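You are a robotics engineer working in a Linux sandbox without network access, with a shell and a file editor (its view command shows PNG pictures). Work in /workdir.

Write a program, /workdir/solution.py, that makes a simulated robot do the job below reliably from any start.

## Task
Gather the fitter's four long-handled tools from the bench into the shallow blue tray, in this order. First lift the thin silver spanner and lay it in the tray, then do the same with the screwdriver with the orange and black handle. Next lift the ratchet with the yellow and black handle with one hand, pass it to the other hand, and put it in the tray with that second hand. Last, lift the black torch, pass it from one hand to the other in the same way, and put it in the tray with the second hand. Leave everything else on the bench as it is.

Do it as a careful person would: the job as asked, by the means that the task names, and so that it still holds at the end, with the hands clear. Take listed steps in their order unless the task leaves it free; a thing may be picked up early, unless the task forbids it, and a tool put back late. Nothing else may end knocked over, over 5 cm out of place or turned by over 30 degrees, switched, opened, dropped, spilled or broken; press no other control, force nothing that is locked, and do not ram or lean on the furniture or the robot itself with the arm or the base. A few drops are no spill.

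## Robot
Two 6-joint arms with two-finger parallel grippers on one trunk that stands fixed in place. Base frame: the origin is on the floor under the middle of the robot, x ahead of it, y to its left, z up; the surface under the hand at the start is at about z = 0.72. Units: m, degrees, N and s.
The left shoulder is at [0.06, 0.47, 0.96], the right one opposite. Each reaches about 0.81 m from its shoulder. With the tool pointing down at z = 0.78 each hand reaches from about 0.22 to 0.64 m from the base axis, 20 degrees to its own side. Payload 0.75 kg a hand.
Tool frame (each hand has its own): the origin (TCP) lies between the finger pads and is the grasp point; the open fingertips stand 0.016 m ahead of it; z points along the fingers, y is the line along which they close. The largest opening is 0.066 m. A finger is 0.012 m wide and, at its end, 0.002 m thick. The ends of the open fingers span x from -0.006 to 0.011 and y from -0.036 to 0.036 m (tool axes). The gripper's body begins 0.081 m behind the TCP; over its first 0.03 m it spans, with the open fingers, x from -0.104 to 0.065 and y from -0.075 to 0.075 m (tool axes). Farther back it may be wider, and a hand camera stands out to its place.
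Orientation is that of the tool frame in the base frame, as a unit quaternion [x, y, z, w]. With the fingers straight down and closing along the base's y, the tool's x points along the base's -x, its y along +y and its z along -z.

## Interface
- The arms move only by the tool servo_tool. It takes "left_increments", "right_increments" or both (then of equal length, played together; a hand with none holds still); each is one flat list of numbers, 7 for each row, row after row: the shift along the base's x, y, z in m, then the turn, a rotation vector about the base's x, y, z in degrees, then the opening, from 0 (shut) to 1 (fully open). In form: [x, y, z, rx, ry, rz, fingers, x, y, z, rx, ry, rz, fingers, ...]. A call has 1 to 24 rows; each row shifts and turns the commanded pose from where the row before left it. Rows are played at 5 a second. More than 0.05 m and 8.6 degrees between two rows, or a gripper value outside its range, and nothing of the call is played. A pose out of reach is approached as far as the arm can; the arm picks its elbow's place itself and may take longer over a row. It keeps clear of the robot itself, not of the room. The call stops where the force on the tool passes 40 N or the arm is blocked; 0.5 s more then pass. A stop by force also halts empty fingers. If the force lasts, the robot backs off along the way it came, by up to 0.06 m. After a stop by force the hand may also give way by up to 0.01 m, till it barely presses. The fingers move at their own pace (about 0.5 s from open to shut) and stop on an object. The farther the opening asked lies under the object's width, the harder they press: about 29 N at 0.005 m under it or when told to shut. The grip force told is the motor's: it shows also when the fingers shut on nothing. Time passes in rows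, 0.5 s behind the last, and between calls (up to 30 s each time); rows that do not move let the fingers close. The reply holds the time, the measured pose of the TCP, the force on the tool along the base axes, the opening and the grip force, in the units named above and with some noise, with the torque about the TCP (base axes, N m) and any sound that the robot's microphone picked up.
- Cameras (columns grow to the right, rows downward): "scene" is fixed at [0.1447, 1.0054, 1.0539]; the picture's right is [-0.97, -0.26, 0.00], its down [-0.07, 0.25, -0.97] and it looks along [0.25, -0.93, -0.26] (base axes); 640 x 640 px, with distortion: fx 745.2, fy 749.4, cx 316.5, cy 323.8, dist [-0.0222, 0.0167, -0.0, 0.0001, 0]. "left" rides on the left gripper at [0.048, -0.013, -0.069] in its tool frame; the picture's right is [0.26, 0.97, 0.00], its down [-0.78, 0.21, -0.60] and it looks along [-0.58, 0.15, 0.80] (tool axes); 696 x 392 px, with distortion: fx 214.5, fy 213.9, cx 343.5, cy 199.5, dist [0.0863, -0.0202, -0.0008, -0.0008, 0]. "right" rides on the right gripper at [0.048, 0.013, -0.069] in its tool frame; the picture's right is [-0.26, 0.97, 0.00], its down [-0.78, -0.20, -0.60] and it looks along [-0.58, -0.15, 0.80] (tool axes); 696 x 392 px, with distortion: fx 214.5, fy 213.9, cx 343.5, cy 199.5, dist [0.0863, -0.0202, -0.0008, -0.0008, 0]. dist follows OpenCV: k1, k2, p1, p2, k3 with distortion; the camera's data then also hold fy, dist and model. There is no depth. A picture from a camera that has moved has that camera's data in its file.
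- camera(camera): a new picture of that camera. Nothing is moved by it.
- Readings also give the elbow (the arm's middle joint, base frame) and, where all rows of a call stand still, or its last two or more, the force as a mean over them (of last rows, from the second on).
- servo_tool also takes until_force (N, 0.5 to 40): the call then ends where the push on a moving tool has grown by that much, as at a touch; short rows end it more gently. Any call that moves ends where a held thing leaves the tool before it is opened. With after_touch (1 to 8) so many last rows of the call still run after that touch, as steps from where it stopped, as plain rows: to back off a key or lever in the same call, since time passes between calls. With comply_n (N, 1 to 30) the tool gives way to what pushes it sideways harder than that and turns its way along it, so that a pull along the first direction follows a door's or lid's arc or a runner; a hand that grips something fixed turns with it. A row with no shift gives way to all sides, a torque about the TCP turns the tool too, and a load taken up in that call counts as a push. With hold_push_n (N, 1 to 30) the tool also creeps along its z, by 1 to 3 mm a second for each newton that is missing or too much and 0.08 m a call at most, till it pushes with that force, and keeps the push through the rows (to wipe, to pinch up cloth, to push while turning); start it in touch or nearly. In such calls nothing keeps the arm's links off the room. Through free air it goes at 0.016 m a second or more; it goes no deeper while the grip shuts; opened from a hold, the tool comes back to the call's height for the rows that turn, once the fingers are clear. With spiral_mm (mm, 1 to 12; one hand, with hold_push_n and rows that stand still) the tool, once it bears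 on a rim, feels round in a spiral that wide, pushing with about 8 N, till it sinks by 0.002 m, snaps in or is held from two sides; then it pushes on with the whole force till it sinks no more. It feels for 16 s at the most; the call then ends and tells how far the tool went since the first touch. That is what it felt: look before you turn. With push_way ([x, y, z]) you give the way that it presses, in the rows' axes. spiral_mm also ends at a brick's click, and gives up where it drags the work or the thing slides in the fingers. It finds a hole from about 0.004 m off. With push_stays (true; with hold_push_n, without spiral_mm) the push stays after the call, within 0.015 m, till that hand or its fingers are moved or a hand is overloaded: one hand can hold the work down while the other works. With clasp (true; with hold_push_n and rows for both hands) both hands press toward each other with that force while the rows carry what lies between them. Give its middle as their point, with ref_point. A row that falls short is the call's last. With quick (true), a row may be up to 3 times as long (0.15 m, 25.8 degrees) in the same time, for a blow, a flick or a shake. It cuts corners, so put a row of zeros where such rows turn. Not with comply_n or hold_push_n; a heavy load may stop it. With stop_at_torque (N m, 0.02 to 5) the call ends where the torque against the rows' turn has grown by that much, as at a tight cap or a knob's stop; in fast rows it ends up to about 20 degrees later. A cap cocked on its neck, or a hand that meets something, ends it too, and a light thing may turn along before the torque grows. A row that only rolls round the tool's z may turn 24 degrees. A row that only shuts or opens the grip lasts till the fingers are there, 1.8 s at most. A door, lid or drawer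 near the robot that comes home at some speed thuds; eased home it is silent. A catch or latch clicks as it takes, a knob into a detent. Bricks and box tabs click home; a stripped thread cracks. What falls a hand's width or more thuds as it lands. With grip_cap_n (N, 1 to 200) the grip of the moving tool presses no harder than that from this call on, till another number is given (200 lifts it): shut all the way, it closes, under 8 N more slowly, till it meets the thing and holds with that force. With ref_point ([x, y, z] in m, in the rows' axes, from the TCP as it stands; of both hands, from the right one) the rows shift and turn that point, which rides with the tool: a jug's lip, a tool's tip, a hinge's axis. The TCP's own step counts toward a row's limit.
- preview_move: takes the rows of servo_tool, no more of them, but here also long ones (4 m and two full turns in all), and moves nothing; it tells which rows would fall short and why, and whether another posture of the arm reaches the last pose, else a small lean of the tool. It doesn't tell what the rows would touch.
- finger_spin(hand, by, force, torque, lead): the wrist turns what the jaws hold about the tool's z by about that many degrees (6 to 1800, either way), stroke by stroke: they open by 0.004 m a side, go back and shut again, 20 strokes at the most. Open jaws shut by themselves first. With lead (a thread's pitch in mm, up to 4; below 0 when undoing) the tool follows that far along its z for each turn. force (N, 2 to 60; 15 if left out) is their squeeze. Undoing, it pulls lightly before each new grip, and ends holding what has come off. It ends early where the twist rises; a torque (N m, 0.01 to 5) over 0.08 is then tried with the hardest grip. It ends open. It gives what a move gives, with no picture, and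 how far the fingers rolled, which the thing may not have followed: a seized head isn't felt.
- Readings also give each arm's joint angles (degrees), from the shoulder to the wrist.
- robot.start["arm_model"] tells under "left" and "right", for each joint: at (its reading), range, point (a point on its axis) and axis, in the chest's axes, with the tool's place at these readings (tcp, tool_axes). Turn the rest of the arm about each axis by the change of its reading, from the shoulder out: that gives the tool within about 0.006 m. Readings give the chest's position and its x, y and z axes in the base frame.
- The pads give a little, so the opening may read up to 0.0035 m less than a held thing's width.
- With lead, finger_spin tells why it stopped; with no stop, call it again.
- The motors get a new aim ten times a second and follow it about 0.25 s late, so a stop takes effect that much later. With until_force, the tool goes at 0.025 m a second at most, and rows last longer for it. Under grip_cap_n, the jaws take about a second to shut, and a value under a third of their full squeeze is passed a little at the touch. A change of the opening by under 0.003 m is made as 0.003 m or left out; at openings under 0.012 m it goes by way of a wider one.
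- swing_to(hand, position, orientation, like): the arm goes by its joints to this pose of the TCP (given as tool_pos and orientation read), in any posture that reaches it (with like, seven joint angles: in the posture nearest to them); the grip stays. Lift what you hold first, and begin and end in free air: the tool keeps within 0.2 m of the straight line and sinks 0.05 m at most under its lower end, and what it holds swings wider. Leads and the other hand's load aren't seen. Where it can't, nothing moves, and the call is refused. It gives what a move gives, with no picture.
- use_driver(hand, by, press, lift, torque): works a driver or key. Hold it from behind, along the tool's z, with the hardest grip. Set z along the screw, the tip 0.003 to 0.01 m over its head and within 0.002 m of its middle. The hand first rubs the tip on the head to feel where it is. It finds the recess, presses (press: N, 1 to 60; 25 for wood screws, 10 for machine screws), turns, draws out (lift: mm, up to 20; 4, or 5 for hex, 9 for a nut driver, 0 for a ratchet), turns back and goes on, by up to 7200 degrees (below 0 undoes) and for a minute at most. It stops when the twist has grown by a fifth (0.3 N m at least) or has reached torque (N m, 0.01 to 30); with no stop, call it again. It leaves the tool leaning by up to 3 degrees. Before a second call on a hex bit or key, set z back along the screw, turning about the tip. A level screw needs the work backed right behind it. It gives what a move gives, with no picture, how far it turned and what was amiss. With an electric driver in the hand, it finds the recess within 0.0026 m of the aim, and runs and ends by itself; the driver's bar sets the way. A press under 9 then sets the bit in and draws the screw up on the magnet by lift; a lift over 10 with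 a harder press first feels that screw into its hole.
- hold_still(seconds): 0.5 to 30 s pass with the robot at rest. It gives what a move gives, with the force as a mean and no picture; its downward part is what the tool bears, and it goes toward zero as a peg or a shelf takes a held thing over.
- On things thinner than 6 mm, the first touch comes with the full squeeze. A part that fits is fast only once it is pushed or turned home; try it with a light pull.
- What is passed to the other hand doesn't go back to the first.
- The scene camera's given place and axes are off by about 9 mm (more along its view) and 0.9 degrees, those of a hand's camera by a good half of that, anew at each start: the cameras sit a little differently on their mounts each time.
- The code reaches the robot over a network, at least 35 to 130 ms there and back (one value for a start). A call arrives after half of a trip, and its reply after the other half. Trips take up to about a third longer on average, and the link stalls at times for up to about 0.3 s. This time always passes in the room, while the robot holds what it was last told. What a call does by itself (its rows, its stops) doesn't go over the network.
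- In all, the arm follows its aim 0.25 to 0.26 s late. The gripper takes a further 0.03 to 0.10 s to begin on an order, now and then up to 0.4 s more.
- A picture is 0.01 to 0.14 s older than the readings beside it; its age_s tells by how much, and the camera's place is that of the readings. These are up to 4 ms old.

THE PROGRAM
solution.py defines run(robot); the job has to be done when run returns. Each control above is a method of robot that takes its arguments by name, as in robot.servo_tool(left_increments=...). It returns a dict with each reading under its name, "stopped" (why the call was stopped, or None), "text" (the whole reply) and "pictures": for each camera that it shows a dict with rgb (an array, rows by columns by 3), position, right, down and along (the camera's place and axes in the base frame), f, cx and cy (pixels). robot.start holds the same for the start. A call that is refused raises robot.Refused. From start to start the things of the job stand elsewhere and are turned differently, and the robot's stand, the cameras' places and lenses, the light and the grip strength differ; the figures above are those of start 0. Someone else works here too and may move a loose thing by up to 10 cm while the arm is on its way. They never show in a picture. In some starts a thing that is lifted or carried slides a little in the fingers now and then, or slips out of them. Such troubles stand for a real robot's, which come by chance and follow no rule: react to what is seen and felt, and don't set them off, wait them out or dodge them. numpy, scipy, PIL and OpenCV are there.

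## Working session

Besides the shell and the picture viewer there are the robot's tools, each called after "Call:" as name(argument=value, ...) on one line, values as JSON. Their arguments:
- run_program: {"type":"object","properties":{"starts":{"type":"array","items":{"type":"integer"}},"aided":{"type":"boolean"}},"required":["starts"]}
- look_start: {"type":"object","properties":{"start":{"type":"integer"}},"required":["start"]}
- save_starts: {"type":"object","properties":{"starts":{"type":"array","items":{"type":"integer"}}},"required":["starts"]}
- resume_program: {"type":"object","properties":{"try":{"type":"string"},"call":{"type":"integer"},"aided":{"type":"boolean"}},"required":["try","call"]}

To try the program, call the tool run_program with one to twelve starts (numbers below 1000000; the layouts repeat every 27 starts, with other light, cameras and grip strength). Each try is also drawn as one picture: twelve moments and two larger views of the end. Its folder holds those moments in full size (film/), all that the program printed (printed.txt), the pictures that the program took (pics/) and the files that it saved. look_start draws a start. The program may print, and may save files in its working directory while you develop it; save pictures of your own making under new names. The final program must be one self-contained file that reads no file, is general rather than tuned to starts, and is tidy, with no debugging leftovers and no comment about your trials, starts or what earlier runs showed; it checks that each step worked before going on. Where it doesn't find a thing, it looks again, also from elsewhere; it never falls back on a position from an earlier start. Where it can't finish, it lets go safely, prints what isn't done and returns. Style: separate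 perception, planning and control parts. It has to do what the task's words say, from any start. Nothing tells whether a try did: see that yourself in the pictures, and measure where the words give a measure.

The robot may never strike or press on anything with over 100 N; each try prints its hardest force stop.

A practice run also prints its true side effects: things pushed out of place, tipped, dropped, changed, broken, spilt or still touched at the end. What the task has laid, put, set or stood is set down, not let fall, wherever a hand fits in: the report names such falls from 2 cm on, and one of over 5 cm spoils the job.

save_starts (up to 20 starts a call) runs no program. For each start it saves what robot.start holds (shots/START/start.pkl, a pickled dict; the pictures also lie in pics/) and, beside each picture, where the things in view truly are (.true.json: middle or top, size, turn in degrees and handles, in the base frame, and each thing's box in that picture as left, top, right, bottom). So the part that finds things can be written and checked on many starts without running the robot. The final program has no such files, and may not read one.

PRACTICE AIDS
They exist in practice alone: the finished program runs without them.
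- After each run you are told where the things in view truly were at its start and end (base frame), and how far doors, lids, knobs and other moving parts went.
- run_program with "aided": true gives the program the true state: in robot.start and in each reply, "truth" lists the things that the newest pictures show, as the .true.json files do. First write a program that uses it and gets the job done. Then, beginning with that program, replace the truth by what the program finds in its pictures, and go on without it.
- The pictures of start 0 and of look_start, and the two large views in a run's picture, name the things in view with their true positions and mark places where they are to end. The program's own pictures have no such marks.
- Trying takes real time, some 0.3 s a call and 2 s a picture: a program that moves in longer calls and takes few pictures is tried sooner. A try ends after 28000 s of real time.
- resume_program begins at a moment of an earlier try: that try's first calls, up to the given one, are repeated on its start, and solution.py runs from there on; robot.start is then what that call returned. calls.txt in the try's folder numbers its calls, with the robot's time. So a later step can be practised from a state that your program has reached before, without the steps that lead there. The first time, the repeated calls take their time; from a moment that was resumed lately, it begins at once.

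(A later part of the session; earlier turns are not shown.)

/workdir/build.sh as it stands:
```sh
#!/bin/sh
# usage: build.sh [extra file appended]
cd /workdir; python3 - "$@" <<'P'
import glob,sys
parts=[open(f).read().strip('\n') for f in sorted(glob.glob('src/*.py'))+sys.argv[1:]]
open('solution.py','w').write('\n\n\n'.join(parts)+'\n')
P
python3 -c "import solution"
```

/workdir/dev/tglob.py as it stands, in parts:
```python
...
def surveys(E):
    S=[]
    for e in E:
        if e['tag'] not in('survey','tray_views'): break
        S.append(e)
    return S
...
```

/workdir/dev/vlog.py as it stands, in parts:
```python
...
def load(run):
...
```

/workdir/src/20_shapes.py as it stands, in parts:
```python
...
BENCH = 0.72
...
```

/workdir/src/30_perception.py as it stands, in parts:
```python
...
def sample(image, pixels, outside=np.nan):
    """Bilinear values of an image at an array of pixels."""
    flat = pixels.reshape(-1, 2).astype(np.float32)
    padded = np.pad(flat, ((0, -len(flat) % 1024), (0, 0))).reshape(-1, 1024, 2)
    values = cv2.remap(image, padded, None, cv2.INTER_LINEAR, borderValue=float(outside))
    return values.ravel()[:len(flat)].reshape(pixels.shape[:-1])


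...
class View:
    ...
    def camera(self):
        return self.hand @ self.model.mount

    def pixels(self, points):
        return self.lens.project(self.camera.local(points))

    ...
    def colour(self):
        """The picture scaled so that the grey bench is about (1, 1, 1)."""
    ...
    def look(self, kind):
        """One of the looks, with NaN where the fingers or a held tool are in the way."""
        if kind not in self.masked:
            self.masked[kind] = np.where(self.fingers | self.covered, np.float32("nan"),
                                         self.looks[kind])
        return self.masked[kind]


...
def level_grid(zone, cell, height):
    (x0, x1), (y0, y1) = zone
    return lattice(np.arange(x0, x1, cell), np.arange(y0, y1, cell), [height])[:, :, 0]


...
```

```bash
cd /workdir; cat src/50_planning.py
```

```text
# ======================================================================================
# Planning
# ======================================================================================

CARRY_HEIGHT = BENCH + 0.125
EASY_STRETCH = 0.575
HOPELESS = 40.0


def free_pose(x, y, z, hand, yaw=0.0, roll=0.0, pitch=0.0):
    """A hand pose given as for the left hand; the right hand's is its mirror image."""
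    side = SIDE[hand]
    return Pose([x, side * y, z],
                rot_x(-side * roll) @ rot_z(side * yaw) @ rot_y(pitch) @ DOWNWARD)


def parking(hand):
    return free_pose(0.27, 0.40, 1.0, hand, yaw=-15 * DEG)


def hand_clearance(points, opening):
    """About how far points (in the hand's frame) are from the fingers and from the rest."""
    mirrored = np.c_[points[:, 0], np.abs(points[:, 1]), points[:, 2]]
    normals, offsets = finger_planes(opening, 1, margin=0.0)
    beyond = np.maximum(HAND_BOXES[:, 0] - points[:, None], points[:, None] - HAND_BOXES[:, 1])
    boxes = np.linalg.norm(np.maximum(beyond, 0), axis=-1) + np.minimum(beyond.max(-1), 0)
    return np.minimum((mirrored @ normals.T - offsets).max(1), boxes.min(1))


def lowest_fingertip(pose, opening):
    corners = lattice([-0.003, 0.008], np.array([-1, 1]) * (opening / 2 + 0.002), [FINGERTIP])
    return pose.apply(corners)[..., 2].min()


def posture_cost(hand, pose):
    """Grows as the arm nears its full stretch or the ends of its joints."""
    joints = inverse(hand, pose)
    slack = np.minimum(joints - JOINT_RANGE[:, 0], JOINT_RANGE[:, 1] - joints)
    reach = stretch(hand, pose)
    return ((np.maximum(14 * DEG - slack, 0) / (3 * DEG))**2).sum() + 0.05 * joints[3]**2 + (
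        max(reach - EASY_STRETCH, 0) / 0.015)**2 + (max(reach - 0.596, 0) / 0.0015)**2


@dataclass
class Load:
    """A tool in a hand."""
    hand: str
    tool: Tool
    in_hand: Pose


class Surroundings:
    """What a hand and its load keep clear of, as balls: rows of x, y, z and radius."""

    def __init__(self, *groups):
        self.balls = np.concatenate([TRUNK, *groups])

    def cost(self, hand, pose, opening, load=None):
        """How bad it is for the hand to be at this pose."""
        near = self.balls[np.linalg.norm(self.balls[:, :3] - pose.p, axis=1) < 0.36]
        overlaps = [BENCH + 0.02 - pose.apply(HAND_CORNERS)[:, 2].min()]
        if len(near):
            points = pose.local(near[:, :3])
            overlaps.append((near[:, 3] - hand_clearance(points, opening)).max())
            if load:
                along = load.in_hand.local(points)
                along[:, 0] = np.maximum(np.abs(along[:, 0]) - load.tool.half_length, 0)
                overlaps.append((near[:, 3] + 0.02 - np.linalg.norm(along, axis=1)).max())
        return posture_cost(hand, pose) + ((np.maximum(overlaps, 0) / 0.005)**2).sum()


# ---- Ways through free air ----------------------------------------------------------------

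def way(hand, corners, turns):
    """Poses along straight legs, the hand turning as its joints would take it.

    turns gives, for each corner, how much of the whole turn is done by then.
    """
    first, last = inverse(hand, corners[0]), inverse(hand, corners[-1])
    poses = []
    for start, end, before, after in zip(corners, corners[1:], turns, turns[1:]):
        sweep_angle = np.linalg.norm(last - first) * (after - before)
        count = int(max(np.linalg.norm(end.p - start.p) / 0.04, sweep_angle / (10 * DEG))) + 1
        for t in np.arange(1, count + 1) / count:
            joints = first + (last - first) * (before + t * (after - before))
            pose = Pose(start.p + t * (end.p - start.p), forward(hand, joints).R)
            outward = unit(pose.p - pose.R[:, 2] * WRIST_TO_TCP - SHOULDER[hand])
            poses.append(pose.shifted(-outward * max(stretch(hand, pose) - 0.592, 0)))
    return poses[:-1] + [corners[-1]]


def plan_route(hand, start, goal, surroundings, opening, load=None):
    """The straight way if it is clear, else the best way round or over."""
    def cost(poses):
        return max(surroundings.cost(hand, pose, opening, load) for pose in poses)

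    best = way(hand, [start, goal], [0, 1])
    best_cost, enough = cost(best), cost([start, goal]) + 1
    middle = (start.p + goal.p) / 2
    detours = [[middle + [dx, dy, dz]] for dz in (0, 0.06) for dx, dy in
               ((-0.05, 0), (0.05, 0), (-0.1, 0), (-0.05, 0.1), (-0.05, -0.1))]
    detours += [[np.r_[start.p[:2], z], np.r_[goal.p[:2], z]] for z in (0.93, 1.02)]
    for points in detours:
        for turns in ([0.5], [0], [1]) if len(points) == 1 else ([0, 1],):
            if best_cost <= enough:
                return best
            poses = way(hand, [start, *map(Pose, points), goal], [0, *turns, 1])
            if cost(poses) < best_cost - 0.5:
                best, best_cost = poses, cost(poses)
    return best


# ---- Views ----------------------------------------------------------------------------------

SURVEY_PLACES = ((0.42, 0.2), (0.42, 0.48), (0.27, 0.48), (0.27, 0.2))
SECOND_SURVEY_PLACES = ((0.33, 0.13), (0.36, 0.34), (0.35, 0.62), (0.24, 0.34))
SURVEY_HEIGHT = BENCH + 0.33
TRAY_POSTURES = ((-50, 0), (50, 15), (170, 30), (0, 65), (-20, 35))
SPARE_TRAY_POSTURES = ((-90, 10), (10, 10), (120, 20))


def plan_tray_views(model, lens, tray, surroundings, postures):
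    """For each posture (yaw and roll), a pose from which a shut hand sees the tray well."""
    hand = model.hand
    outline = tray.apply(lattice([-1, -0.5, 0, 0.5, 1], [-1, 0, 1], [0]).reshape(-1, 3)
                         * [*TRAY_HALF, 0])
    normals, offsets = finger_planes(0.0, 1, margin=0.003)

    def shortcomings(pose):
        camera = pose @ model.mount
        pixels = lens.project(camera.local(outline))
        seen = ((pixels > 15) & (pixels < np.array(lens.size) - 15)).all(1)
        sight = model.mount.p + unit(pose.local(outline) - model.mount.p) * np.arange(
            0.03, 0.11, 0.01)[:, None, None]
        sight[..., 1] = np.abs(sight[..., 1])
        seen &= ((sight @ normals.T - offsets).max(-1) > 0).all(0)
        return 1.5 * (1 - seen.mean()) + np.linalg.norm(camera.p - tray.p)

    poses = []
    for yaw, roll in postures:
        options = sorted((free_pose(x, y, z, hand, yaw * DEG, roll * DEG, pitch * DEG)
                          for x, y, z, pitch in itertools.product(
                              np.arange(0.26, 0.47, 0.05), np.arange(-0.1, 0.31, 0.05),
                              (0.89, 0.95, 1.01), (0, 25))), key=shortcomings)
        poses += itertools.islice(
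            (pose for pose in options if surroundings.cost(hand, pose, 0.0) < 0.6), 1)
    return poses


def plan_close_view(hand, place, like, surroundings):
    """A pose, turned much like a given one, from which an open hand sees all of a lying tool."""
    upright = rot_z(like.yaw + np.pi) @ DOWNWARD
    outward = unit((place.p - SHOULDER[hand]) * [1, 1, 0])
    options = []
    for lean, height, behind in itertools.product((0, 12, 24, 36), (0.115, 0.15, 0.19, 0.24),
                                                  (0.06, 0.09)):
        axes = rotation(np.cross(outward, UP) * lean * DEG) @ upright
        pose = Pose(place.p + axes @ [behind, 0, -height], axes)
        options.append((surroundings.cost(hand, pose, FULL_OPENING) + (lean / 20)**2
                        + 20 * height + 5 * behind, pose))
    return min(options, key=lambda option: option[0])[1]


# ---- Grips and stances ----------------------------------------------------------------------

GRIP_DEPTH = 0.014
PITCHES = np.array([0, -12, 12, -24, 24]) * DEG
ROLLS = np.array([0, -8, 8, -16, 16, -24, 24, -32, 32, -38, 38, -44, 44]) * DEG


@dataclass
class Stance:
    """A hand at a lying tool, and what speaks against it."""
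    cost: float
    pose: Pose = None
    place: Pose = None
    grip: Pose = None
    opening: float = 0.0


def cheapest(stances):
    return min(stances, key=lambda stance: stance.cost, default=Stance(np.inf))


def charged(stance, cost):
    return replace(stance, cost=stance.cost + cost)


def grip_at(x, flipped, pitch):
    """The tool's pose in a hand that holds it at x."""
    axes = rot_y(pitch) @ rot_z(np.pi * flipped) @ DOWNWARD
    return Pose([x, 0, 0] - axes[:, 2] * (FINGERTIP - GRIP_DEPTH), axes).inv()


def grips_at(x):
    return [(grip_at(x, flipped, pitch), (pitch / (18 * DEG))**2)
            for pitch in PITCHES for flipped in (False, True)]


def grip_place(in_hand):
    """Where along the tool the fingers hold it."""
    return in_hand.inv().p[0]


def centred(in_hand):
    """A tool's pose in the hand once the fingers have shut and lined it up between them."""
    along = unit(in_hand.R[:, 0] * [1, 0, 1])
    across = np.array([0, np.sign(in_hand.R[1, 1]), 0])
    return Pose(in_hand.p * [1, 0, 1], np.c_[along, across, np.cross(along, across)])


def holding(pose, in_hand, roll):
    return pose @ Pose(R=rot_x(roll)) @ in_hand.inv()


def best_stance(hand, tool, place, grip, play, surroundings, picking):
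    """The best lean about a lying tool's axis, with the fingertips above what it lies on."""
    x = grip_place(grip)
    opening = min(2 * tool.half_width(x) + play, FULL_OPENING)
    floor = place.apply([x, 0, 0])[2] - tool.height - tool.slope * x + (0 if tool.flat else 0.002)
    best = Stance(np.inf)
    for roll in ROLLS[:1] if picking and tool.flat else ROLLS:
        cost = (roll / (20 * DEG))**2
        if cost > best.cost:
            break
        pose = holding(place, grip, roll)
        sunk = max(floor - lowest_fingertip(pose, opening), 0)
        if picking:
            pose = pose.shifted(pose.R[:, 2] * sunk / -abs(pose.R[2, 2]))
            cost += 0 if tool.flat else (sunk / 0.005)**2 + HOPELESS * (sunk > 0.011)
        else:
            pose = pose.shifted(UP * sunk)
            cost += 0 if tool.flat else (sunk / 0.01)**2
        cost += surroundings.cost(hand, pose, opening)
        if cost < best.cost:
            best = Stance(cost, pose, place, grip, opening)
    return best


def plan_grasps(hand, tool, place, x, surroundings):
    """For each grip at x, the best stance to lift the tool by; narrow where room is short."""
    return [cheapest(charged(best_stance(hand, tool, place, grip, play, surroundings, True),
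                             cost + narrowness)
                     for play, narrowness in ((0.026, 0), (0.018, 0.7), (0.011, 2.5)))
            for grip, cost in grips_at(x)]


def plan_rest(load, near, tray, surroundings):
    """A free place on the bench to put a held tool down, near a point."""
    stances = []
    for x, y, yaw in itertools.product((0.33, 0.38, 0.43), near[1] + np.arange(-0.3, 0.31, 0.06),
                                       np.arange(0, 360, 45) * DEG):
        place = load.tool.lying(x, y, yaw)
        body = load.tool.balls(place)
        gap = min(tray_distance(tray.local(body[:, :3])).min() - 0.02,
                  (np.linalg.norm(body[:, None, :3] - surroundings.balls[:, :3], axis=-1)
                   - body[:, 3:] - surroundings.balls[:, 3]).min())
        stances.append(charged(
            best_stance(load.hand, load.tool, place, load.in_hand, 0.02, surroundings, False),
            (max(0.04 - gap, 0) / 0.008)**2 + 10 * np.linalg.norm(place.p[:2] - near[:2])))
    return cheapest(stances)


def plan_hands(tool, place, tray, second_hand):
    """Pairs of the hand that lifts a tool and the one that lays it down, the handiest first.

    second_hand is the hand that the tool has been passed to already, if any.
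    """
    def effort(pair):
        farthest = max(np.linalg.norm((pose.p - SHOULDER[hand])[:2])
                       for hand, pose in zip(pair, (place, tray)))
        return max(farthest, 0.61) + 0.01 * (pair[0] != pair[1]) + (
            second_hand is not None and pair != (second_hand, second_hand))

    pairs = [(hand, OTHER[hand]) for hand in HANDS if tool.pass_grips]
    pairs += [(hand, hand) for hand in HANDS if not tool.must_pass or hand == second_hand]
    return sorted(pairs, key=effort)


def backed_off(pose, distance):
    return pose.shifted(-pose.R[:, 2] * distance)


def raised(hand, pose, height):
    """The pose taken up to this height, and drawn in if the arm can't reach it there."""
    lifted = Pose([*pose.p[:2], max(height, pose.p[2])], pose.R)
    wrist = lifted.p - lifted.R[:, 2] * WRIST_TO_TCP - SHOULDER[hand]
    room = np.sqrt(0.594**2 - wrist[2]**2)
    return lifted.shifted(-unit(wrist * [1, 1, 0]) * max(np.hypot(*wrist[:2]) - room, 0))


# ---- The pass -------------------------------------------------------------------------------

PASS_HEIGHT = BENCH + 0.16
PASS_ROLL = 85 * DEG
PASS_APPROACH = 0.075
FINGER_GAP = 0.007


def facing(hand, pose, in_hand):
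    """The hand's pose at a tool in the air, coming from its own side."""
    return holding(pose, in_hand, -SIDE[hand] * np.sign(pose.R[0, 0]) * PASS_ROLL)


def unrolled(pose):
    """The frame on the same axis whose y is level."""
    return Pose(pose.p, rot_z(pose.yaw) @ rot_y(-np.arcsin(pose.R[2, 0])))


def plan_pass(load, taking_grip, tray, surroundings, now):
    """Where the tool is to be while it is passed, and what speaks against that."""
    giver, taker = load.hand, OTHER[load.hand]
    joints = inverse(giver, now)

    def cost(pose):
        giving, taking = facing(giver, pose, load.in_hand), facing(taker, pose, taking_grip)
        over_tray = ramp(tray_distance(tray.local(pose.apply(load.tool.spine()))), 0.03, 0).mean()
        return (surroundings.cost(giver, giving, 0.03, load)
                + surroundings.cost(taker, taking, FULL_OPENING)
                + surroundings.cost(taker, backed_off(taking, PASS_APPROACH), FULL_OPENING)
                + 0.1 * np.sum((inverse(giver, giving) - joints)**2) + 0.7 * over_tray
                + 5 * np.linalg.norm(giving.p - now.p) * (abs(now.R[2, 2]) < 0.3)
                + sum(ramp(np.linalg.norm((pose.p - SHOULDER[hand])[:2]), 0.55, 0.65)
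                      for hand in HANDS))

    turn = np.pi * (taking_grip.R[0, 0] > 0)
    middle = Pose([-(grip_place(load.in_hand) + grip_place(taking_grip)) / 2, 0, 0])
    poses = [Pose([x, y, PASS_HEIGHT], rot_z(yaw * DEG + turn)) @ middle
             for x, y, yaw in itertools.product((0.3, 0.33, 0.36, 0.39), (-0.06, 0.0, 0.06, 0.12),
                                                (0, -15, 15, -30, 30))]
    costs = [cost(pose) + (pose.R[1, 0] / 0.3)**2 + 10 * abs(pose.p[0] - 0.35) for pose in poses]
    return poses[np.argmin(costs)], min(costs)


def plan_overviews(taker, tool_pose, surroundings):
    """Poses from which the taking hand sees an offered tool against the bench, the best first."""
    options = []
    for lean, height, behind in itertools.product((10, 20, 30), (0.11, 0.14), (0.06, 0.085)):
        axes = rot_x(-SIDE[taker] * lean * DEG) @ DOWNWARD
        pose = Pose(tool_pose.p + axes @ [behind, 0, -height], axes)
        options.append((surroundings.cost(taker, pose, FULL_OPENING) + lean / 20 + 20 * height
                        + 5 * behind, pose))
    return [pose for _, pose in sorted(options, key=lambda option: option[0])]


def plan_taking(taker, tool, pose, grip, giver_balls):
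    """The grip nearest to the wished one that leaves room beside the giving hand, or None."""
    for shift in sorted(np.arange(-0.03, 0.031, 0.001), key=abs):
        moved = grip @ Pose([-shift, 0, 0])
        x, taking = grip_place(moved), facing(taker, pose, moved)
        gaps = [hand_clearance(backed_off(taking, back).local(giver_balls[:, :3]), opening)
                - giver_balls[:, 3]
                for back in (0, 0.03) for opening in (2 * tool.half_width(x) - 0.004, 0.045)]
        if np.min(gaps) > FINGER_GAP and tool.can_be_held_at(x):
            return moved
    return None


# ---- Room in the tray -----------------------------------------------------------------------

STATIONS = np.arange(-0.125, 0.126, 0.005)
RELEASE_PLAY = 0.008


def footprint(tool, poses):
    """For poses in the tray's frame: the tool's two sides at each station along the tray."""
    spine = tool.spine(0.004)
    points = np.array([pose.apply(spine) for pose in poses])
    radius = tool.half_width(spine[:, 0]) - (0.002 if tool.flat else 0)
    here = np.abs(points[..., 0, None] - STATIONS) < 0.0051
    low = np.where(here, (points[..., 1] - radius)[..., None], np.inf).min(1)
    high = np.where(here, (points[..., 1] + radius)[..., None], -np.inf).max(1)
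    return np.stack([low, high], 1).astype(np.float32)


def crowding(first, second):
    """The cost of each pair of footprints for lying too close."""
    with np.errstate(invalid="ignore"):
        gap = np.maximum((first[:, None, 0] - second[None, :, 1]).min(-1),
                         (second[None, :, 0] - first[:, None, 1]).min(-1))
    return (np.clip(0.007 - gap, 0, 0.03) / 0.004)**2


class Berths:
    """The places that one tool could take in the tray, each with its own cost."""

    def __init__(self, tool, hand, x, tray, laid):
        self.tool = tool
        play = TRAY_HALF[0] - TRAY_WALL - tool.half_length - 0.009
        self.poses = [tool.lying(u, v, yaw, TRAY_FLOOR) for u in (-play, 0, play)
                      for v in np.arange(-0.051, 0.052, 0.003) for yaw in (0, np.pi)]
        self.body = footprint(tool, self.poses)
        grips = np.array([pose.apply([x, 0, 0]) for pose in self.poses])
        to_shoulder = tray.local(SHOULDER[hand])[:2] - grips[:, :2]
        too_far = np.maximum(np.linalg.norm(to_shoulder, axis=1) - EASY_STRETCH, 0)
        lean = too_far * unit(to_shoulder)[:, 1]
        wedge = (tool.half_width(x) + 0.009
                 + 0.15 * np.maximum(np.stack([-lean, lean], 1), 0)) * [-1, 1]
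        at_grip = np.abs(grips[:, :1] - STATIONS) < 0.016
        fingers = np.where(at_grip[:, None], (grips[:, 1:2] + wedge)[..., None],
                           np.array([[np.inf], [-np.inf]]))
        self.reach = np.stack([np.minimum(self.body[:, 0], fingers[:, 0]),
                               np.maximum(self.body[:, 1], fingers[:, 1])], 1).astype(np.float32)
        inner = TRAY_HALF[1] - TRAY_WALL
        walls = np.array([[-1, -inner], [inner, 1]])[..., None]
        self.cost = crowding(self.reach, walls).sum(1) + (too_far / 0.07)**4
        for other, pose in laid.items():
            self.cost += self.beside(other, footprint(other, [tray.inv() @ pose]))[:, 0]

    def beside(self, other, bodies):
        """The cost of each place against each of these footprints of a tool laid earlier."""
        return crowding(self.body if other.flat else self.reach, bodies)


def plan_places(berths, tray, count=8):
    """The best places for the first of these tools that leave room for the later ones."""
    chosen = np.arange(len(berths[0].poses))[:, None]
    totals = berths[0].cost
    for later in berths[1:]:
        table = totals[:, None] + later.cost
        for column, earlier in zip(chosen.T, berths):
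            table = table + later.beside(earlier.tool, earlier.body).T[column]
        kept = np.argsort(table, axis=None)[:6000]
        rows, columns = np.unravel_index(kept, table.shape)
        chosen, totals = np.c_[chosen[rows], columns], table[rows, columns]
    best = np.full(len(berths[0].poses), np.inf)
    np.minimum.at(best, chosen[:, 0], totals)
    return [(best[i], tray @ berths[0].poses[i]) for i in np.argsort(best)[:count]
            if np.isfinite(best[i])]


def plan_laying(hand, tool, grips, later, tray, laid, surroundings):
    """The best stance to lay a tool in the tray with one of these (grip, cost) pairs.

    later holds (tool, hand, grip place) for the tools that have to fit in afterwards.
    """
    berths = [Berths(*entry, tray, laid) for entry in [(tool, hand, grip_place(grips[0][0])), *later]]
    return cheapest(
        charged(best_stance(hand, tool, place, grip, RELEASE_PLAY, surroundings, False),
                place_cost + grip_cost)
        for place_cost, place in plan_places(berths, tray) for grip, grip_cost in grips)
```

```bash
cd /workdir; cat src/60_control.py src/70_job.py
```

```text
# ======================================================================================
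# Control
# ======================================================================================

ROWS_PER_CALL = 24
ROW_TURN = 8.2 * DEG
TOUCH_FORCE = 25
STILL = np.zeros(6)


class Setback(Exception):
    """A step didn't work out."""


class Stopped(Setback):
    """A move ended early."""


class Arms:
    """The two arms, driven to true poses, with their grippers and cameras."""

    def __init__(self, robot):
        self.robot, self.reading = robot, robot.start
        self.models = {hand: ArmModel(hand, robot.start) for hand in HANDS}
        self.asked = {hand: self.opening(hand) for hand in HANDS}

    def opening(self, hand):
        return self.reading[hand + "_opening"]

    def grips_something(self, hand):
        return self.asked[hand] == 0 and self.opening(hand) > 0.005

    def told(self, hand):
        return Pose(self.reading[hand + "_tool_pos"],
                    quaternion_matrix(self.reading[hand + "_orientation"]))

    def pose(self, hand):
        return self.models[hand].true_pose(joints_of(hand, self.reading), self.told(hand))

    def bulk(self, hand):
        return hand_balls(self.pose(hand), self.opening(hand))

    def view_of(self, hand, reply):
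        return View(reply["pictures"][hand], self.models[hand], joints_of(hand, self.reading),
                    self.opening(hand))

    def look(self, hand):
        return self.view_of(hand, self.robot.camera(camera=hand))

    def play(self, steps, **options):
        """Plays {hand: steps}; a step is a shift and a rotation vector."""
        count = max(map(len, steps.values()))
        rows = {}
        for hand, own in steps.items():
            rows[hand] = np.zeros((count, 7))
            rows[hand][:len(own), :6] = np.array(own) / [1, 1, 1, DEG, DEG, DEG]
            rows[hand][:, 6] = np.clip(self.asked[hand] / FULL_OPENING, 0, 1)
        for first in range(0, count, ROWS_PER_CALL):
            try:
                self.reading = self.robot.servo_tool(**options, **{
                    hand + "_increments": own[first:first + ROWS_PER_CALL].ravel().tolist()
                    for hand, own in rows.items()})
            except self.robot.Refused as refusal:
                raise Setback(f"a move was refused ({refusal})") from refusal
            if self.reading["stopped"]:
                raise Stopped(f"a move was stopped ({self.reading['stopped']})")

    def steps(self, hand, path, stride):
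        steps, before = [], self.told(hand)
        for pose in map(self.models[hand].told_pose, path):
            distance, angle = before.gap(pose)
            count = int(max(distance / stride, angle / ROW_TURN)) + 1
            steps += [before.step_to(pose) / count] * count
            before = pose
        return steps

    def follow(self, paths, stride=0.045):
        """Moves along {hand: poses} and comes to rest."""
        self.play({hand: self.steps(hand, path, stride) + [STILL] for hand, path in paths.items()})

    def is_at(self, hand, target, tolerance):
        distance, angle = self.pose(hand).gap(target)
        return distance < tolerance and angle < tolerance / 0.12

    def settle(self, hand, target, tolerance):
        """In free air, takes out what the joints' friction has left over."""
        for _ in range(3):
            if not self.is_at(hand, target, tolerance):
                self.play({hand: self.steps(hand, [target], 0.02)})

    def close_in(self, hand, target):
        """Goes straight to a pose, gently over the last stretch, and ends at a touch.

        Returns by how much it fell short.
        """
        way_in = unit(target.p - self.pose(hand).p)

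        def to_go():
            return (target.p - self.pose(hand).p) @ way_in

        self.play({hand: self.steps(hand, [target.shifted(-way_in * min(to_go(), 0.014))], 0.02)})
        for _ in range(3):
            before = to_go()
            try:
                self.play({hand: self.steps(hand, [target], 0.006)}, until_force=TOUCH_FORCE)
            except Stopped:
                if before - to_go() < 0.002:
                    break
                continue
            if self.is_at(hand, target, 0.002) or to_go() > max(0.0015, 0.7 * before):
                break
        return to_go()

    def touch_down(self, hand):
        """Lets the hand creep on until it bears lightly on what is under it."""
        self.play({hand: [STILL] * 6}, hold_push_n=2)

    def set_opening(self, hand, opening):
        """Moves the fingers and returns where they came to rest."""
        self.asked[hand] = min(opening, FULL_OPENING)
        self.play({hand: [STILL] * 3})
        return self.opening(hand)
# ======================================================================================
# The job
# ======================================================================================

ATTEMPTS = 8
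PASS_OPENING = 0.056
WIDTH_TOLERANCE = 0.0065
SEARCH_ORDER = (SCREWDRIVER, RATCHET, TORCH, SPANNER)


class GiveUp(Exception):
    """The job can't be finished."""


class Job:
    """The steps of the job, and what is known of the bench."""

    def __init__(self, robot):
        self.arms = Arms(robot)
        self.start_views = [self.arms.view_of(hand, robot.start) for hand in HANDS]
        self.tray = None
        self.posts = NO_BALLS
        self.places = {}        # where each lying tool was last seen
        self.laid = []          # the tools that have been set down in the tray
        self.second_hand = {}   # the hand that each tool has been passed to
        self.load = None
        self.laying_hand = None

    # ---- Moving about ---------------------------------------------------------------------

    def other_tools(self, tool):
        return np.concatenate([NO_BALLS] + [other.balls(place) for other, place in self.places.items()
                                            if other is not tool])

    def surroundings(self, tool=None, *more):
        """All that is known to be in the way, apart from this tool."""
        rim = tray_balls(self.tray) if self.tray else NO_BALLS
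        return Surroundings(self.posts, padded(np.r_[rim, self.other_tools(tool)], 0.002), *more)

    def load_pose(self):
        return self.arms.pose(self.load.hand) @ self.load.in_hand

    def in_the_air(self, hand):
        """The other hand and what it holds, with room to spare."""
        balls = self.arms.bulk(OTHER[hand])
        if self.load and self.load.hand != hand:
            balls = np.r_[balls, self.load.tool.balls(self.load_pose())]
        return padded(balls, 0.015)

    def travel(self, hand, goal):
        load = self.load if self.load and self.load.hand == hand else None
        self.arms.follow({hand: plan_route(
            hand, self.arms.pose(hand), goal, self.surroundings(None, self.in_the_air(hand)),
            self.arms.asked[hand], load)})
        if load and not self.arms.grips_something(hand):
            raise Setback("it slipped out")
        if not self.arms.is_at(hand, goal, 0.035):
            raise Setback("the arm fell short")

    def park(self, hand):
        self.arms.asked[hand] = FULL_OPENING
        if not self.arms.is_at(hand, parking(hand), 0.03):
            self.travel(hand, parking(hand))

    def rise(self, hand):
        self.arms.follow({hand: [raised(hand, self.arms.pose(hand), CARRY_HEIGHT)]}, 0.025)

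    def withdraw(self, hand, distance):
        """Draws opened fingers straight back from what was between them."""
        self.arms.follow({hand: [backed_off(self.arms.pose(hand), distance)]}, 0.015)

    # ---- Looking round --------------------------------------------------------------------

    def survey(self, places):
        """Views of the bench from high up, with both hands."""
        views = []
        for x, y in places:
            goals = {hand: free_pose(x, y, SURVEY_HEIGHT, hand, -15 * DEG) for hand in HANDS}
            self.arms.follow({hand: plan_route(hand, self.arms.pose(hand), goals[hand],
                                               self.surroundings(), FULL_OPENING)
                              for hand in HANDS})
            views += [self.arms.look(hand) for hand in HANDS]
        return views

    def tray_views(self, hand, postures):
        self.park(OTHER[hand])
        self.arms.asked[hand] = 0.0
        views = []
        for pose in plan_tray_views(self.arms.models[hand], self.start_views[HANDS.index(hand)].lens,
                                    self.tray, Surroundings(padded(self.posts, 0.025)), postures):
            self.travel(hand, pose)
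            views.append(self.arms.look(hand))
        self.park(hand)
        return views

    def get_bearings(self):
        """Calibrates the arms and finds the tray, the tools and what stands in the way."""
        views = self.start_views + self.survey(SURVEY_PLACES)
        for hand in HANDS:
            locate_fingertips([view for view in views if view.model.hand == hand])
        self.tray = search_tray(views)
        if not self.tray:
            views += self.survey(SECOND_SURVEY_PLACES)
            self.tray = search_tray(views)
        if not self.tray:
            raise GiveUp("the tray wasn't found")
        self.tray, _ = calibrate(self.arms.models, views, self.tray)
        self.posts = find_posts(views)
        for postures, enough in ((TRAY_POSTURES, np.inf), (SPARE_TRAY_POSTURES, 5)):
            wanting = [hand for hand in HANDS if enough == np.inf or agreeing[hand] < enough]
            for hand in wanting:
                views += self.tray_views(hand, postures)
            if wanting:
                self.tray, agreeing = calibrate(self.arms.models, views, self.tray)
        self.locate_tools(views)
        self.posts = find_posts([self.blanked(view) for view in views])

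    def blanked(self, view, tool=None):
        """The view without the tools that are known, apart from this one."""
        balls = [other.balls(place) + [0, 0, 0, 0.003] for other, place in self.places.items()
                 if other is not tool and not (other.flat and other in self.laid)]
        return view.without(np.concatenate([NO_BALLS, *balls]))

    def locate_tools(self, views):
        self.places = {tool: self.places[tool] for tool in self.laid}
        for tool in SEARCH_ORDER:
            if tool not in self.laid:
                sighting = search_tool(tool, [self.blanked(view) for view in views], WORK_ZONE)
                if sighting:
                    self.places[tool] = sighting.pose

    def hunt(self, tool):
        """Looks the whole bench over for a tool whose place isn't known."""
        views = []
        for places in (SURVEY_PLACES, SECOND_SURVEY_PLACES):
            views += self.survey(places)
            self.track_tray(views)
            self.locate_tools(views)
            if tool in self.places:
                return
        raise GiveUp(f"the {tool.name} wasn't found")

    def track_tray(self, views):
        """Brings the tray's pose up to date; what lies in it goes along."""
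        tray = fit_tray(views, self.tray)
        if not tray and (rough := search_tray(views)):
            turn = np.pi * (rough.R[:, 0] @ self.tray.R[:, 0] < 0)
            tray = fit_tray(views, rough @ Pose(R=rot_z(turn)))
        if tray:
            for tool in self.laid:
                self.places[tool] = tray @ self.tray.inv() @ self.places[tool]
            self.tray = tray
        return tray is not None

    def inspect(self, hand, tool, like):
        """Looks at a lying tool from close by, with the hand turned much like a given pose."""
        self.arms.asked[hand] = FULL_OPENING
        for _ in range(3):
            expected = self.places.pop(tool)
            self.places[tool] = expected
            self.travel(hand, plan_close_view(hand, expected, like, self.surroundings()))
            view = self.blanked(self.arms.look(hand), tool)
            del self.places[tool]
            sighting = search_tool(tool, [view], zone_around(expected.p, 0.18), expected)
            if not sighting:
                raise Setback("it isn't where it was expected")
            place = sighting.pose
            for _ in range(2):
                place = resting(tool, place, self.tray, self.other_tools(tool))
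                place = refine(tool, [view], place, (0.004, 0.002, 1.5 * DEG)).pose
            self.places[tool] = place
            if np.linalg.norm(tool.ends(place).mean(0) - expected.p) < 0.02 and sighting.seen > 0.8:
                break
            like = place @ expected.inv() @ like

    # ---- Lifting --------------------------------------------------------------------------

    def plan_laying(self, hand, tool, grips):
        later = []
        for other in TOOLS:
            if other in self.places and other not in self.laid and other is not tool:
                first, last = plan_hands(other, self.places[other], self.tray, None)[0]
                later.append((other, last, other.balance if first == last else other.pass_grips[1]))
        laid = {other: self.places[other] for other in self.laid}
        return plan_laying(hand, tool, grips, later, self.tray, laid, self.surroundings(tool))

    def plan_grasp(self, tool, hand, laying_hand):
        x = tool.balance if hand == laying_hand else tool.pass_grips[0]
        grasps = plan_grasps(hand, tool, self.places[tool], x, self.surroundings(tool))
        now = self.arms.pose(hand)
        grasps = [charged(grasp, 0.2 * now.gap(grasp.pose)[1]) for grasp in grasps]
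        if hand != laying_hand:
            return cheapest(grasps)
        grip = self.plan_laying(hand, tool, [(grasp.grip, grasp.cost) for grasp in grasps]).grip
        return next(grasp for grasp in grasps if grasp.grip is grip)

    def confirm(self, hand, tool):
        if not still_there(tool, self.blanked(self.arms.look(hand), tool), self.places[tool]):
            raise Setback("it has been moved")

    def shut_on(self, hand, tool, x):
        """Shuts the fingers and checks that what stops them is as wide as the tool."""
        if abs(self.arms.set_opening(hand, 0.0) - 2 * tool.half_width(x)) > WIDTH_TOLERANCE:
            raise Setback("the fingers didn't get hold of it")

    def lift(self, tool):
        pairs = plan_hands(tool, self.places[tool], self.tray, self.second_hand.get(tool))[:2]
        grasps = {pair: self.plan_grasp(tool, *pair) for pair in pairs}
        hand, self.laying_hand = min(pairs, key=lambda pair: posture_cost(pair[0], grasps[pair].pose) > HOPELESS)
        self.park(OTHER[hand])
        self.inspect(hand, tool, grasps[hand, self.laying_hand].pose)
        grasp = self.plan_grasp(tool, hand, self.laying_hand)
        self.arms.asked[hand] = grasp.opening
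        self.travel(hand, backed_off(grasp.pose, 0.055))
        self.arms.settle(hand, backed_off(grasp.pose, 0.055), 0.004)
        self.confirm(hand, tool)
        if self.arms.close_in(hand, grasp.pose.shifted(UP * 0.003 * tool.flat)) > 0.006:
            raise Setback("the fingers met something on the way down")
        if tool.flat:
            self.arms.touch_down(hand)
        self.confirm(hand, tool)
        in_hand = self.arms.pose(hand).inv() @ self.places[tool]
        self.shut_on(hand, tool, grip_place(in_hand))
        self.load = Load(hand, tool, centred(in_hand))
        del self.places[tool]
        self.rise(hand)

    # ---- Passing --------------------------------------------------------------------------

    def offer(self, grip):
        """Holds the tool out so that the other hand can take it with this grip."""
        giver = self.load.hand
        pose, cost = plan_pass(self.load, grip, self.tray, self.surroundings(), self.arms.pose(giver))
        if cost > HOPELESS:
            raise Setback("it hangs too awkwardly to be passed")
        giving = facing(giver, pose, self.load.in_hand)
        if not self.arms.is_at(giver, giving, 0.02):
            self.travel(giver, giving)
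            self.arms.settle(giver, giving, 0.006)

    def examine_offer(self):
        """The taking hand looks how the tool really sits in the giving one."""
        giver, tool = self.load.hand, self.load.tool
        taker, pose = OTHER[giver], unrolled(self.load_pose())
        around = self.surroundings(None, self.in_the_air(taker))
        for overview in plan_overviews(taker, pose, around)[:9:4]:
            self.travel(taker, overview)
            view = self.blanked(self.arms.look(taker)).without(padded(self.arms.bulk(giver), 0.004))
            if sighting := fit_offered(tool, view, pose, grip_place(self.load.in_hand)):
                seen = sighting.pose @ pose.inv() @ self.load_pose()
                self.load.in_hand = self.arms.pose(giver).inv() @ seen
                return
        raise Setback("it can't be made out in the hand")

    def hand_over(self):
        giver, tool = self.load.hand, self.load.tool
        taker = OTHER[giver]
        self.park(taker)
        wished = self.plan_laying(taker, tool, grips_at(tool.pass_grips[1])).grip
        self.offer(wished)
        self.examine_offer()
        self.offer(wished)
        pose = unrolled(self.load_pose())
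        grip = plan_taking(taker, tool, pose, wished, self.arms.bulk(giver))
        if not grip:
            raise Setback("there is no room on it for the second hand")
        taking = facing(taker, pose, grip)
        self.arms.asked[taker] = PASS_OPENING
        self.travel(taker, backed_off(taking, PASS_APPROACH))
        self.arms.settle(taker, backed_off(taking, 0.045), 0.003)
        if not self.arms.grips_something(giver):
            raise Setback("it slipped out")
        if self.arms.close_in(taker, taking) > 0.006:
            raise Setback("the second hand met something")
        in_hand = self.arms.pose(taker).inv() @ taking @ grip
        self.shut_on(taker, tool, grip_place(in_hand))
        self.load = Load(taker, tool, centred(in_hand))
        self.second_hand[tool] = taker
        self.arms.set_opening(giver, PASS_OPENING)
        self.withdraw(giver, PASS_APPROACH)
        self.park(giver)

    # ---- Setting down ---------------------------------------------------------------------

    def lower(self, stance):
        """Lowers the held tool to its place and lets go of it."""
        hand, tool = self.load.hand, self.load.tool
        self.arms.settle(hand, stance.pose.shifted(UP * 0.045), 0.003)
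        short = self.arms.close_in(hand, stance.pose.shifted(-UP * 0.001))
        if not self.arms.grips_something(hand):
            raise Setback("it slipped out")
        if short > TRAY_RIM:
            raise Setback("it met something on the way down")
        self.load, self.places[tool] = None, stance.place
        self.arms.set_opening(hand, self.arms.opening(hand) + RELEASE_PLAY)
        self.withdraw(hand, 0.05)

    def lay_in_tray(self):
        hand, tool = self.load.hand, self.load.tool
        grips = [(self.load.in_hand, 0.0)]
        stance = self.plan_laying(hand, tool, grips)
        for height in (CARRY_HEIGHT, BENCH + 0.075):
            self.travel(hand, raised(hand, stance.pose, height))
            view = self.arms.look(hand).without(padded(tool.balls(self.load_pose()), 0.004))
            self.track_tray([view])
            stance = self.plan_laying(hand, tool, grips)
        self.travel(hand, raised(hand, stance.pose, BENCH + 0.075))
        self.lower(stance)
        self.inspect(hand, tool, stance.pose)
        if not lies_in(self.tray, tool, self.places[tool]):
            raise Setback("it doesn't lie wholly in the tray")
        self.laid.append(tool)

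    def put_back(self):
        """Lays the held tool on a free part of the bench."""
        hand = self.load.hand
        self.park(OTHER[hand])
        self.rise(hand)
        stance = plan_rest(self.load, self.arms.pose(hand).p, self.tray, self.surroundings())
        self.travel(hand, raised(hand, stance.pose, CARRY_HEIGHT))
        self.lower(stance)

    # ---- The whole ------------------------------------------------------------------------

    def recover(self):
        """Ends with both hands empty and clear of the bench."""
        if self.load and not self.arms.grips_something(self.load.hand):
            pose = self.load_pose()
            self.places[self.load.tool] = self.load.tool.lying(*pose.p[:2], pose.yaw)
            self.load = None
        for hand in HANDS:
            if not (self.load and self.load.hand == hand):
                if self.arms.asked[hand] == 0:
                    self.arms.set_opening(hand, self.arms.opening(hand) + 0.014)
                if self.arms.pose(hand).p[2] < PASS_HEIGHT + 0.02:
                    self.withdraw(hand, 0.06)
                self.rise(hand)
        if self.load:
            self.put_back()

    def fetch(self, tool):
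        """Gets one tool into the tray, starting over after each setback."""
        for attempt in range(ATTEMPTS):
            try:
                if attempt:
                    self.recover()
                if tool not in self.places:
                    self.hunt(tool)
                self.lift(tool)
                if self.load.hand != self.laying_hand:
                    self.hand_over()
                self.lay_in_tray()
                return
            except Setback as setback:
                print(f"The {tool.name}: {setback}.")
        raise GiveUp(f"the {tool.name} couldn't be put in the tray")

    def clear_away(self):
        for _ in range(3):
            try:
                self.recover()
                for hand in HANDS:
                    self.park(hand)
                return
            except Setback as setback:
                print(f"Clearing the hands: {setback}.")

    def run(self):
        try:
            self.get_bearings()
            for tool in TOOLS:
                self.fetch(tool)
        except (GiveUp, Setback) as reason:
            print(f"Stopped: {reason}.")
        self.clear_away()
        missing = [tool.name for tool in TOOLS if tool not in self.laid]
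        print("Not in the tray: " + ", ".join(missing) + "." if missing else "All four are in the tray.")


def run(robot):
    Job(robot).run()
```

```bash
cd /workdir/dev; for f in spy.py vlog.py tglob.py notes.py logs.py tpost.py calls.py; do echo "#### $f"; cat $f; done; ls ../runs; du -sh ../runs; df -h /workdir | tail -1
```

```text
#### spy.py
import pickle, traceback, time
LOG=[]
def _where(): return [f.name for f in traceback.extract_stack()[:-2] if f.name not in('f','run','<module>','play','_w')][-4:]
class Spy:
    def __init__(s,robot): s.r=robot; s.start=robot.start; s.Refused=robot.Refused; s.job=None
    def __getattr__(s,n):
        def f(**kw):
            r=getattr(s.r,n)(**kw); j=s.job
            if n!='camera': LOG.append(dict(tag='call',name=n,kw=kw,reading={k:x for k,x in r.items() if k not in('pictures','truth')},where=_where()))
            else:
                h=kw['camera']; p=dict(r['pictures'][h]); p['rgb']=cv2.imencode('.png',p['rgb'])[1]; w=_where()
                LOG.append(dict(tag=w[-2],where=w,hand=h,pic=p,reading={k:x for k,x in j.arms.reading.items() if k not in('pictures','truth')},truth=r.get('truth'),tool=getattr(j,'cur',''),
                    load=j.load and (j.load.hand,j.load.in_hand.p,j.load.in_hand.R),places={t.name:(q.p,q.R) for t,q in j.places.items()},laid=[t.name for t in j.laid],tray=j.tray and (j.tray.p,j.tray.R)))
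            return r
        return f
NOTES=[]
def note(*a): NOTES.append((len(LOG),' '.join(str(x) for x in a)))
def _fmt(s): return 'None' if s is None else f"{s.agreement:.2f}/{s.seen:.2f} at {s.pose.p.round(3)} {s.pose.yaw/DEG:.0f}"
def _wrap(owner,name,show):
    g=globals(); fn=g[name] if owner is None else getattr(owner,name)
    def _w(*a,**k):
        t=time.process_time(); r=fn(*a,**k); note(name,show(r,*a),f'[{time.process_time()-t:.1f}s]'); return r
    if owner is None: g[name]=_w
    else: setattr(owner,name,_w)
_wrap(None,'search_tool',lambda r,t,v,*a:f"{t.name} {len(v)} {_fmt(r)}")
_wrap(None,'fit_offered',lambda r,t,v,p,x:f"{t.name} {_fmt(r)}"+(f" d {(p.local(r.pose.apply([x,0,0]))*1000-[x*1000,0,0]).round()} swing {((r.pose.yaw-p.yaw)/DEG+180)%360-180:.0f} x {x:.3f}" if r else ''))
_wrap(None,'still_there',lambda r,t,v,p:f"{t.name} {r} {_fmt(refine(t,[v],p,(0.001,0.0015,0.7*DEG)))}")
_wrap(None,'calibrate',lambda r,*a:f"{r[1]} {r[0].p.round(3)} {r[0].yaw/DEG:.1f}")
_wrap(None,'find_posts',lambda r,*a:len(r))
_wrap(None,'locate_fingertips',lambda r,*a:round(r,2))
_wrap(None,'fit_tray',lambda r,v,t:r and f"{(t.local(r.p)*1000).round()} {(r.yaw-t.yaw)/DEG:.1f}")
_wrap(None,'plan_pass',lambda r,*a:f"{r[0].p} {r[0].yaw/DEG:.0f} cost {r[1]:.1f}")
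_wrap(None,'plan_taking',lambda r,*a:r and round(grip_place(r),3))
_wrap(Arms,'close_in',lambda r,s,h,t:f"{h} short {r*1000:.1f} off {(t.local(s.pose(h).p)*1000).round()}")
_wrap(Arms,'set_opening',lambda r,s,h,o:f"{h} {o:.3f} -> {r}")
_wrap(Job,'plan_grasp',lambda r,s,t,h,l:f"{t.name} {h}>{l} cost {r.cost:.1f} open {r.opening:.3f} tilt {np.arccos(min(1,-r.pose.R[2,2]))/DEG:.0f}")
_wrap(Job,'plan_laying',lambda r,s,h,t,g:f"{t.name} {h} cost {r.cost:.1f} at {(s.tray.local(r.place.p)*1000).round()} tilt {np.arccos(min(1,-r.pose.R[2,2]))/DEG:.0f}")
_wrap(None,'lies_in',lambda r,tr,t,p:f"{t.name} {r} {(tr.local(p.p)*1000).round()} {((p.yaw-tr.yaw)/DEG+90)%180-90:.0f}")
_fetch=Job.fetch
def _f(s,t): s.cur=t.name; note('====',t.name); _fetch(s,t)
Job.fetch=_f
_print=print
def _say(*a): note('>>>>',*a); _print(*[str(x)[:150] for x in a])
def run(robot):
    globals()['print']=_say
    spy=Spy(robot); j=spy.job=Job(spy)
    try: j.run()
    finally: pickle.dump(dict(log=LOG,notes=NOTES,start={k:v for k,v in robot.start.items()},models={h:(m.offsets,m.mount.p,m.mount.R) for h,m in j.arms.models.items()},tray=(j.tray.p,j.tray.R),posts=j.posts),open('log.pkl','wb'))
#### vlog.py
from logs import *
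from solution import *
import time
NAMES={'spanner':'spanner','screwdriver':'cross screwdriver','ratchet':'ratchet','torch':'torch'}
BY={t.name:t for t in TOOLS}
def load(run):
    D=rawlog(run); st=D['start']; M={h:ArmModel(h,st) for h in HANDS}
    for h in HANDS: M[h].offsets=D['models'][h][0]; M[h].mount=Pose(*D['models'][h][1:])
    E=[dict(tag='survey',hand=h,pic=st['pictures'][h],reading=st,truth=st.get('truth',[])) for h in HANDS]+[e for e in D['log'] if 'pic' in e]
    T={}
    for i,e in enumerate(E):
        h=e['hand']; e['i']=i-2; e['view']=View(e['pic'],M[h],joints_of(h,e['reading']),e['reading'][h+'_opening'])
        T={**T,**{t['name']:t for t in e['truth'] or [] if 'centre' in t}}; e['T']=T
    for e in E[:2]: e['view'].colour
    return D,M,E,Pose(*D['tray'])
def tpose(tool,T):
    t=T[NAMES[tool.name]]; return tool.lying(*t['centre'][:2],t['yaw']*DEG)
def draw(im,view,tool,pose,col=(0,255,0)):
    x=tool.spine(.004)[:,0]; a=pose.R[:,0]; n=pose.R[:,1] if tool.flat else unit(np.cross(view.camera.p-pose.p,a))
    for s in(-1,1):
        P=view.pixels(pose.p+x[:,None]*a+s*tool.half_width(x)[:,None]*n)
        for p in P: cv2.circle(im,tuple(int(round(v)) for v in p),1,col,-1)
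    cv2.circle(im,tuple(int(v) for v in view.pixels(pose.p+a*tool.half_length)),4,(0,0,255),1)
def err(p,t): d=t.local(p.p)*1000; return f"({d[0]:.0f},{d[1]:.0f},{((p.yaw-t.yaw)/DEG+180)%360-180:.0f})"
#### tglob.py
from vlog import *
def gauge(D,tray,T):
    t=T['work tray']; y=t['yaw']*DEG; y+=np.pi*(np.cos(y-tray.yaw)<0); return tray@Pose([*t['centre'][:2],BENCH],rot_z(y)).inv()
def surveys(E):
    S=[]
    for e in E:
        if e['tag'] not in('survey','tray_views'): break
        S.append(e)
    return S
if __name__=='__main__':
  for run in sys.argv[2:]:
    D,M,E,tray=load(run); S=surveys(E); V=[e['view'] for e in S]; T=S[-1]['T']
    for tool in SEARCH_ORDER:
        tp=tpose(tool,T)
        if tool.name in sys.argv[1]:
            G=candidates(tool,V,WORK_ZONE,5); out=[]
            for g in G+[tp,tool.lying(*tp.p[:2],tp.yaw+np.pi)]:
                near=clearest(tool,V,g,2); s=refine(tool,near,g,(.006,.006,4*DEG)); c=np.nan_to_num(mosaic(near,'busy',s.pose.apply(np.concatenate(margins(tool)))),nan=.3).mean()
                ok=np.linalg.norm(s.pose.p-tp.p)<.025; fl=np.cos(s.pose.yaw-tp.yaw)<0
                out.append(f"{('F' if fl else 'T') if ok else '(%.2f,%.2f)'%tuple(s.pose.p[:2])}{s.agreement:.2f}/{s.seen:.2f}/{c:.2f}")
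            print(run[4:],tool.name[:5],' '.join(out[:5]),'|',' '.join(out[5:]))
        V=[v.without(padded(tool.balls(tp),.006)) for v in V]
#### notes.py
from logs import *
import re
D=rawlog(sys.argv[1]); pat=sys.argv[2] if len(sys.argv)>2 else '.'
for i,n in D['notes']:
    if re.search(pat,n): print(i,re.sub(r' \[0\.\ds\]','',re.sub(r' +',' ',n))[:150])
#### logs.py
import sys,pickle; sys.path.insert(0,'/workdir')
import numpy as np,cv2,glob
from mont import mont
np.set_printoptions(linewidth=200,suppress=True,precision=3)
def rawlog(run):
    D=pickle.load(open(glob.glob(f'/workdir/runs/{run}*/log.pkl')[0] if '_' not in run else f'/workdir/runs/{run}/log.pkl','rb'))
    for e in D['log']:
        if 'pic' in e: e['pic']['rgb']=cv2.imdecode(e['pic']['rgb'],1)
    return D
def sheet(run,sel,cols=3,out='/workdir/dev/a.png',scale=.75):
    L=rawlog(run)['log']; ims=[]
    for i,e in enumerate(L):
        if 'pic' in e and sel(i,e):
            im=cv2.resize(e['pic']['rgb'][...,::-1],None,fx=scale,fy=scale,interpolation=cv2.INTER_AREA); cv2.putText(im,f"{i} {e['tag']} {e['hand']} {e.get('tool','')}",(5,im.shape[0]-8),0,.6,(0,255,255),2); ims.append(im)
    cv2.imwrite(out,mont(ims,cols))
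if __name__=='__main__': sheet(sys.argv[1],eval('lambda i,e:'+sys.argv[2]),*(int(a) for a in sys.argv[3:4]))
#### tpost.py
from vlog import *
ims=[]
for run in sys.argv[1:]:
    D=rawlog(run); T={}
    for tr in [D['start'].get('truth') or []]+[e.get('truth') or [] for e in D['log'][:60] if 'pic' in e]:
        T.update({t['name']:t for t in tr if 'size' in t and 'centre' in t})
    im=np.full((250,520,3),40,np.uint8); f=lambda p:(int((p[1]+.7)*400),int((p[0]-.14)*400))
    for b in sorted(D['posts'],key=lambda b:b[2]):
        c=cv2.applyColorMap(np.uint8([[(b[2]-.72)*1100]]),cv2.COLORMAP_JET)[0,0]; cv2.circle(im,f(b),int(b[3]*400),[int(v) for v in c],-1)
    for n,t in T.items():
        if t['centre'][2]>.72:
            P=Pose(t['centre'],rot_z(t['yaw']*DEG)).apply(np.array([[1,1,0],[1,-1,0],[-1,-1,0],[-1,1,0]])*np.array(t['size'])/2)
            cv2.polylines(im,[np.array([f(p) for p in P])],True,(255,255,255),1)
    cv2.putText(im,run,(5,15),0,.5,(0,255,255),1); ims.append(im)
cv2.imwrite('a.png',mont(ims,3))
#### calls.py
from logs import *
from solution import *
def show(run,a=0,b=9999):
    D=rawlog(run); M={h:ArmModel(h,D['start']) for h in HANDS}
    for h in HANDS: M[h].offsets=D['models'][h][0]; M[h].mount=Pose(*D['models'][h][1:])
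    for i,e in enumerate(D['log']):
        if not a<=i<b: continue
        r=e['reading']
        if e['tag']!='call': print(i,'   pic',e['tag'],e['hand']); continue
        for h in HANDS:
            k=e['kw'].get(h+'_increments')
            if k is None: continue
            k=np.reshape(k,(-1,7)); P=M[h].true_pose(joints_of(h,r),Pose(r[h+'_tool_pos'],quaternion_matrix(r[h+'_orientation'])))
            print(i,round(r['time'],1),[w for w in e['where'] if w not in('play','f','run')][-2:],h[0],len(k),'d',(k[:,:3].sum(0)*1000).round().astype(int),k[:,3:6].sum(0).round(1),'p',(P.p*1000).round(1),'F',np.round(r[h+'_force']).astype(int),'o',r[h+'_opening'],'q',(joints_of(h,r)/DEG).round().astype(int),(r['stopped'] or '')[:150])
if __name__=='__main__': show(sys.argv[1],*map(int,sys.argv[2:]))
002_start1
004_start0
005_start0
005_start19
005_start8
006_start13
006_start9
007_start0
008_start0
009_start0
009_start13
010_start7
011_start0
012_start0
013_start14
013_start18
013_start24
013_start26
013_start3
013_start7
908M	../runs
/dev/vda        252G  2.5G   79G   4% /
```

```bash
cd /workdir; ./build.sh; cd dev; cat > tmos.py <<'E'
from tglob import *
def colour_mosaic(V,zone=((.1,.8),(-.72,.86)),cell=.0016,h=BENCH+.004):
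    g=level_grid(zone,cell,h); tot=np.zeros(g.shape[:2]+(3,)); W=np.zeros(g.shape[:2])
    for v in V:
        px=v.pixels(g); ok=np.isfinite(sample(v.look('warm'),px)); w=ok/((g-v.camera.p)**2).sum(-1)**6
        tot+=np.stack([sample(np.ascontiguousarray(v.colour[...,c]),px,0) for c in range(3)],-1)*w[...,None]; W+=w
    im=np.clip(tot/np.maximum(W,1e-9)[...,None]*130,0,255).astype(np.uint8)[...,::-1].copy()
    return im,(lambda p:(int((p[1]-zone[1][0])/cell),int((p[0]-zone[0][0])/cell)))
if __name__=='__main__':
    ims=[]
    for run in sys.argv[1:]:
        D,M,E,tray=load(run); S=surveys(E); V=[e['view'] for e in S]
        im,f=colour_mosaic(V)
        for x in np.arange(.2,.8,.1): cv2.putText(im,f'{x:.1f}',(0,f((x,0))[1]),0,.4,(0,255,255),1)
        for y in np.arange(-.6,.8,.2): cv2.putText(im,f'{y:.1f}',(f((0,y))[0],10),0,.4,(0,255,255),1)
        ims.append(im)
    cv2.imwrite('a.png',np.concatenate(ims))
E
python3 tmos.py 013_start24 013_start7
python3 - <<'E'
import json,glob,numpy as np
R={}
for s in range(27):
    T={}
    for f in glob.glob(f'/workdir/shots/{s}/pics/*.true.json')+glob.glob(f'/workdir/shots/{s}/*.true.json'):
        d=json.load(open(f)); d=d if isinstance(d,list) else d.get('things',d)
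        for t in d:
            if 'centre' in t: T[t['name']]=t
    for n,t in T.items(): R.setdefault(n,[]).append(t['centre']+t['size'])
for n,v in R.items(): v=np.array(v); print(n,len(v),v[:,:3].min(0),v[:,:3].max(0),v[0,3:])
E
```

```text
Traceback (most recent call last):
  File "<stdin>", line 9, in <module>
KeyError: 'size'
```

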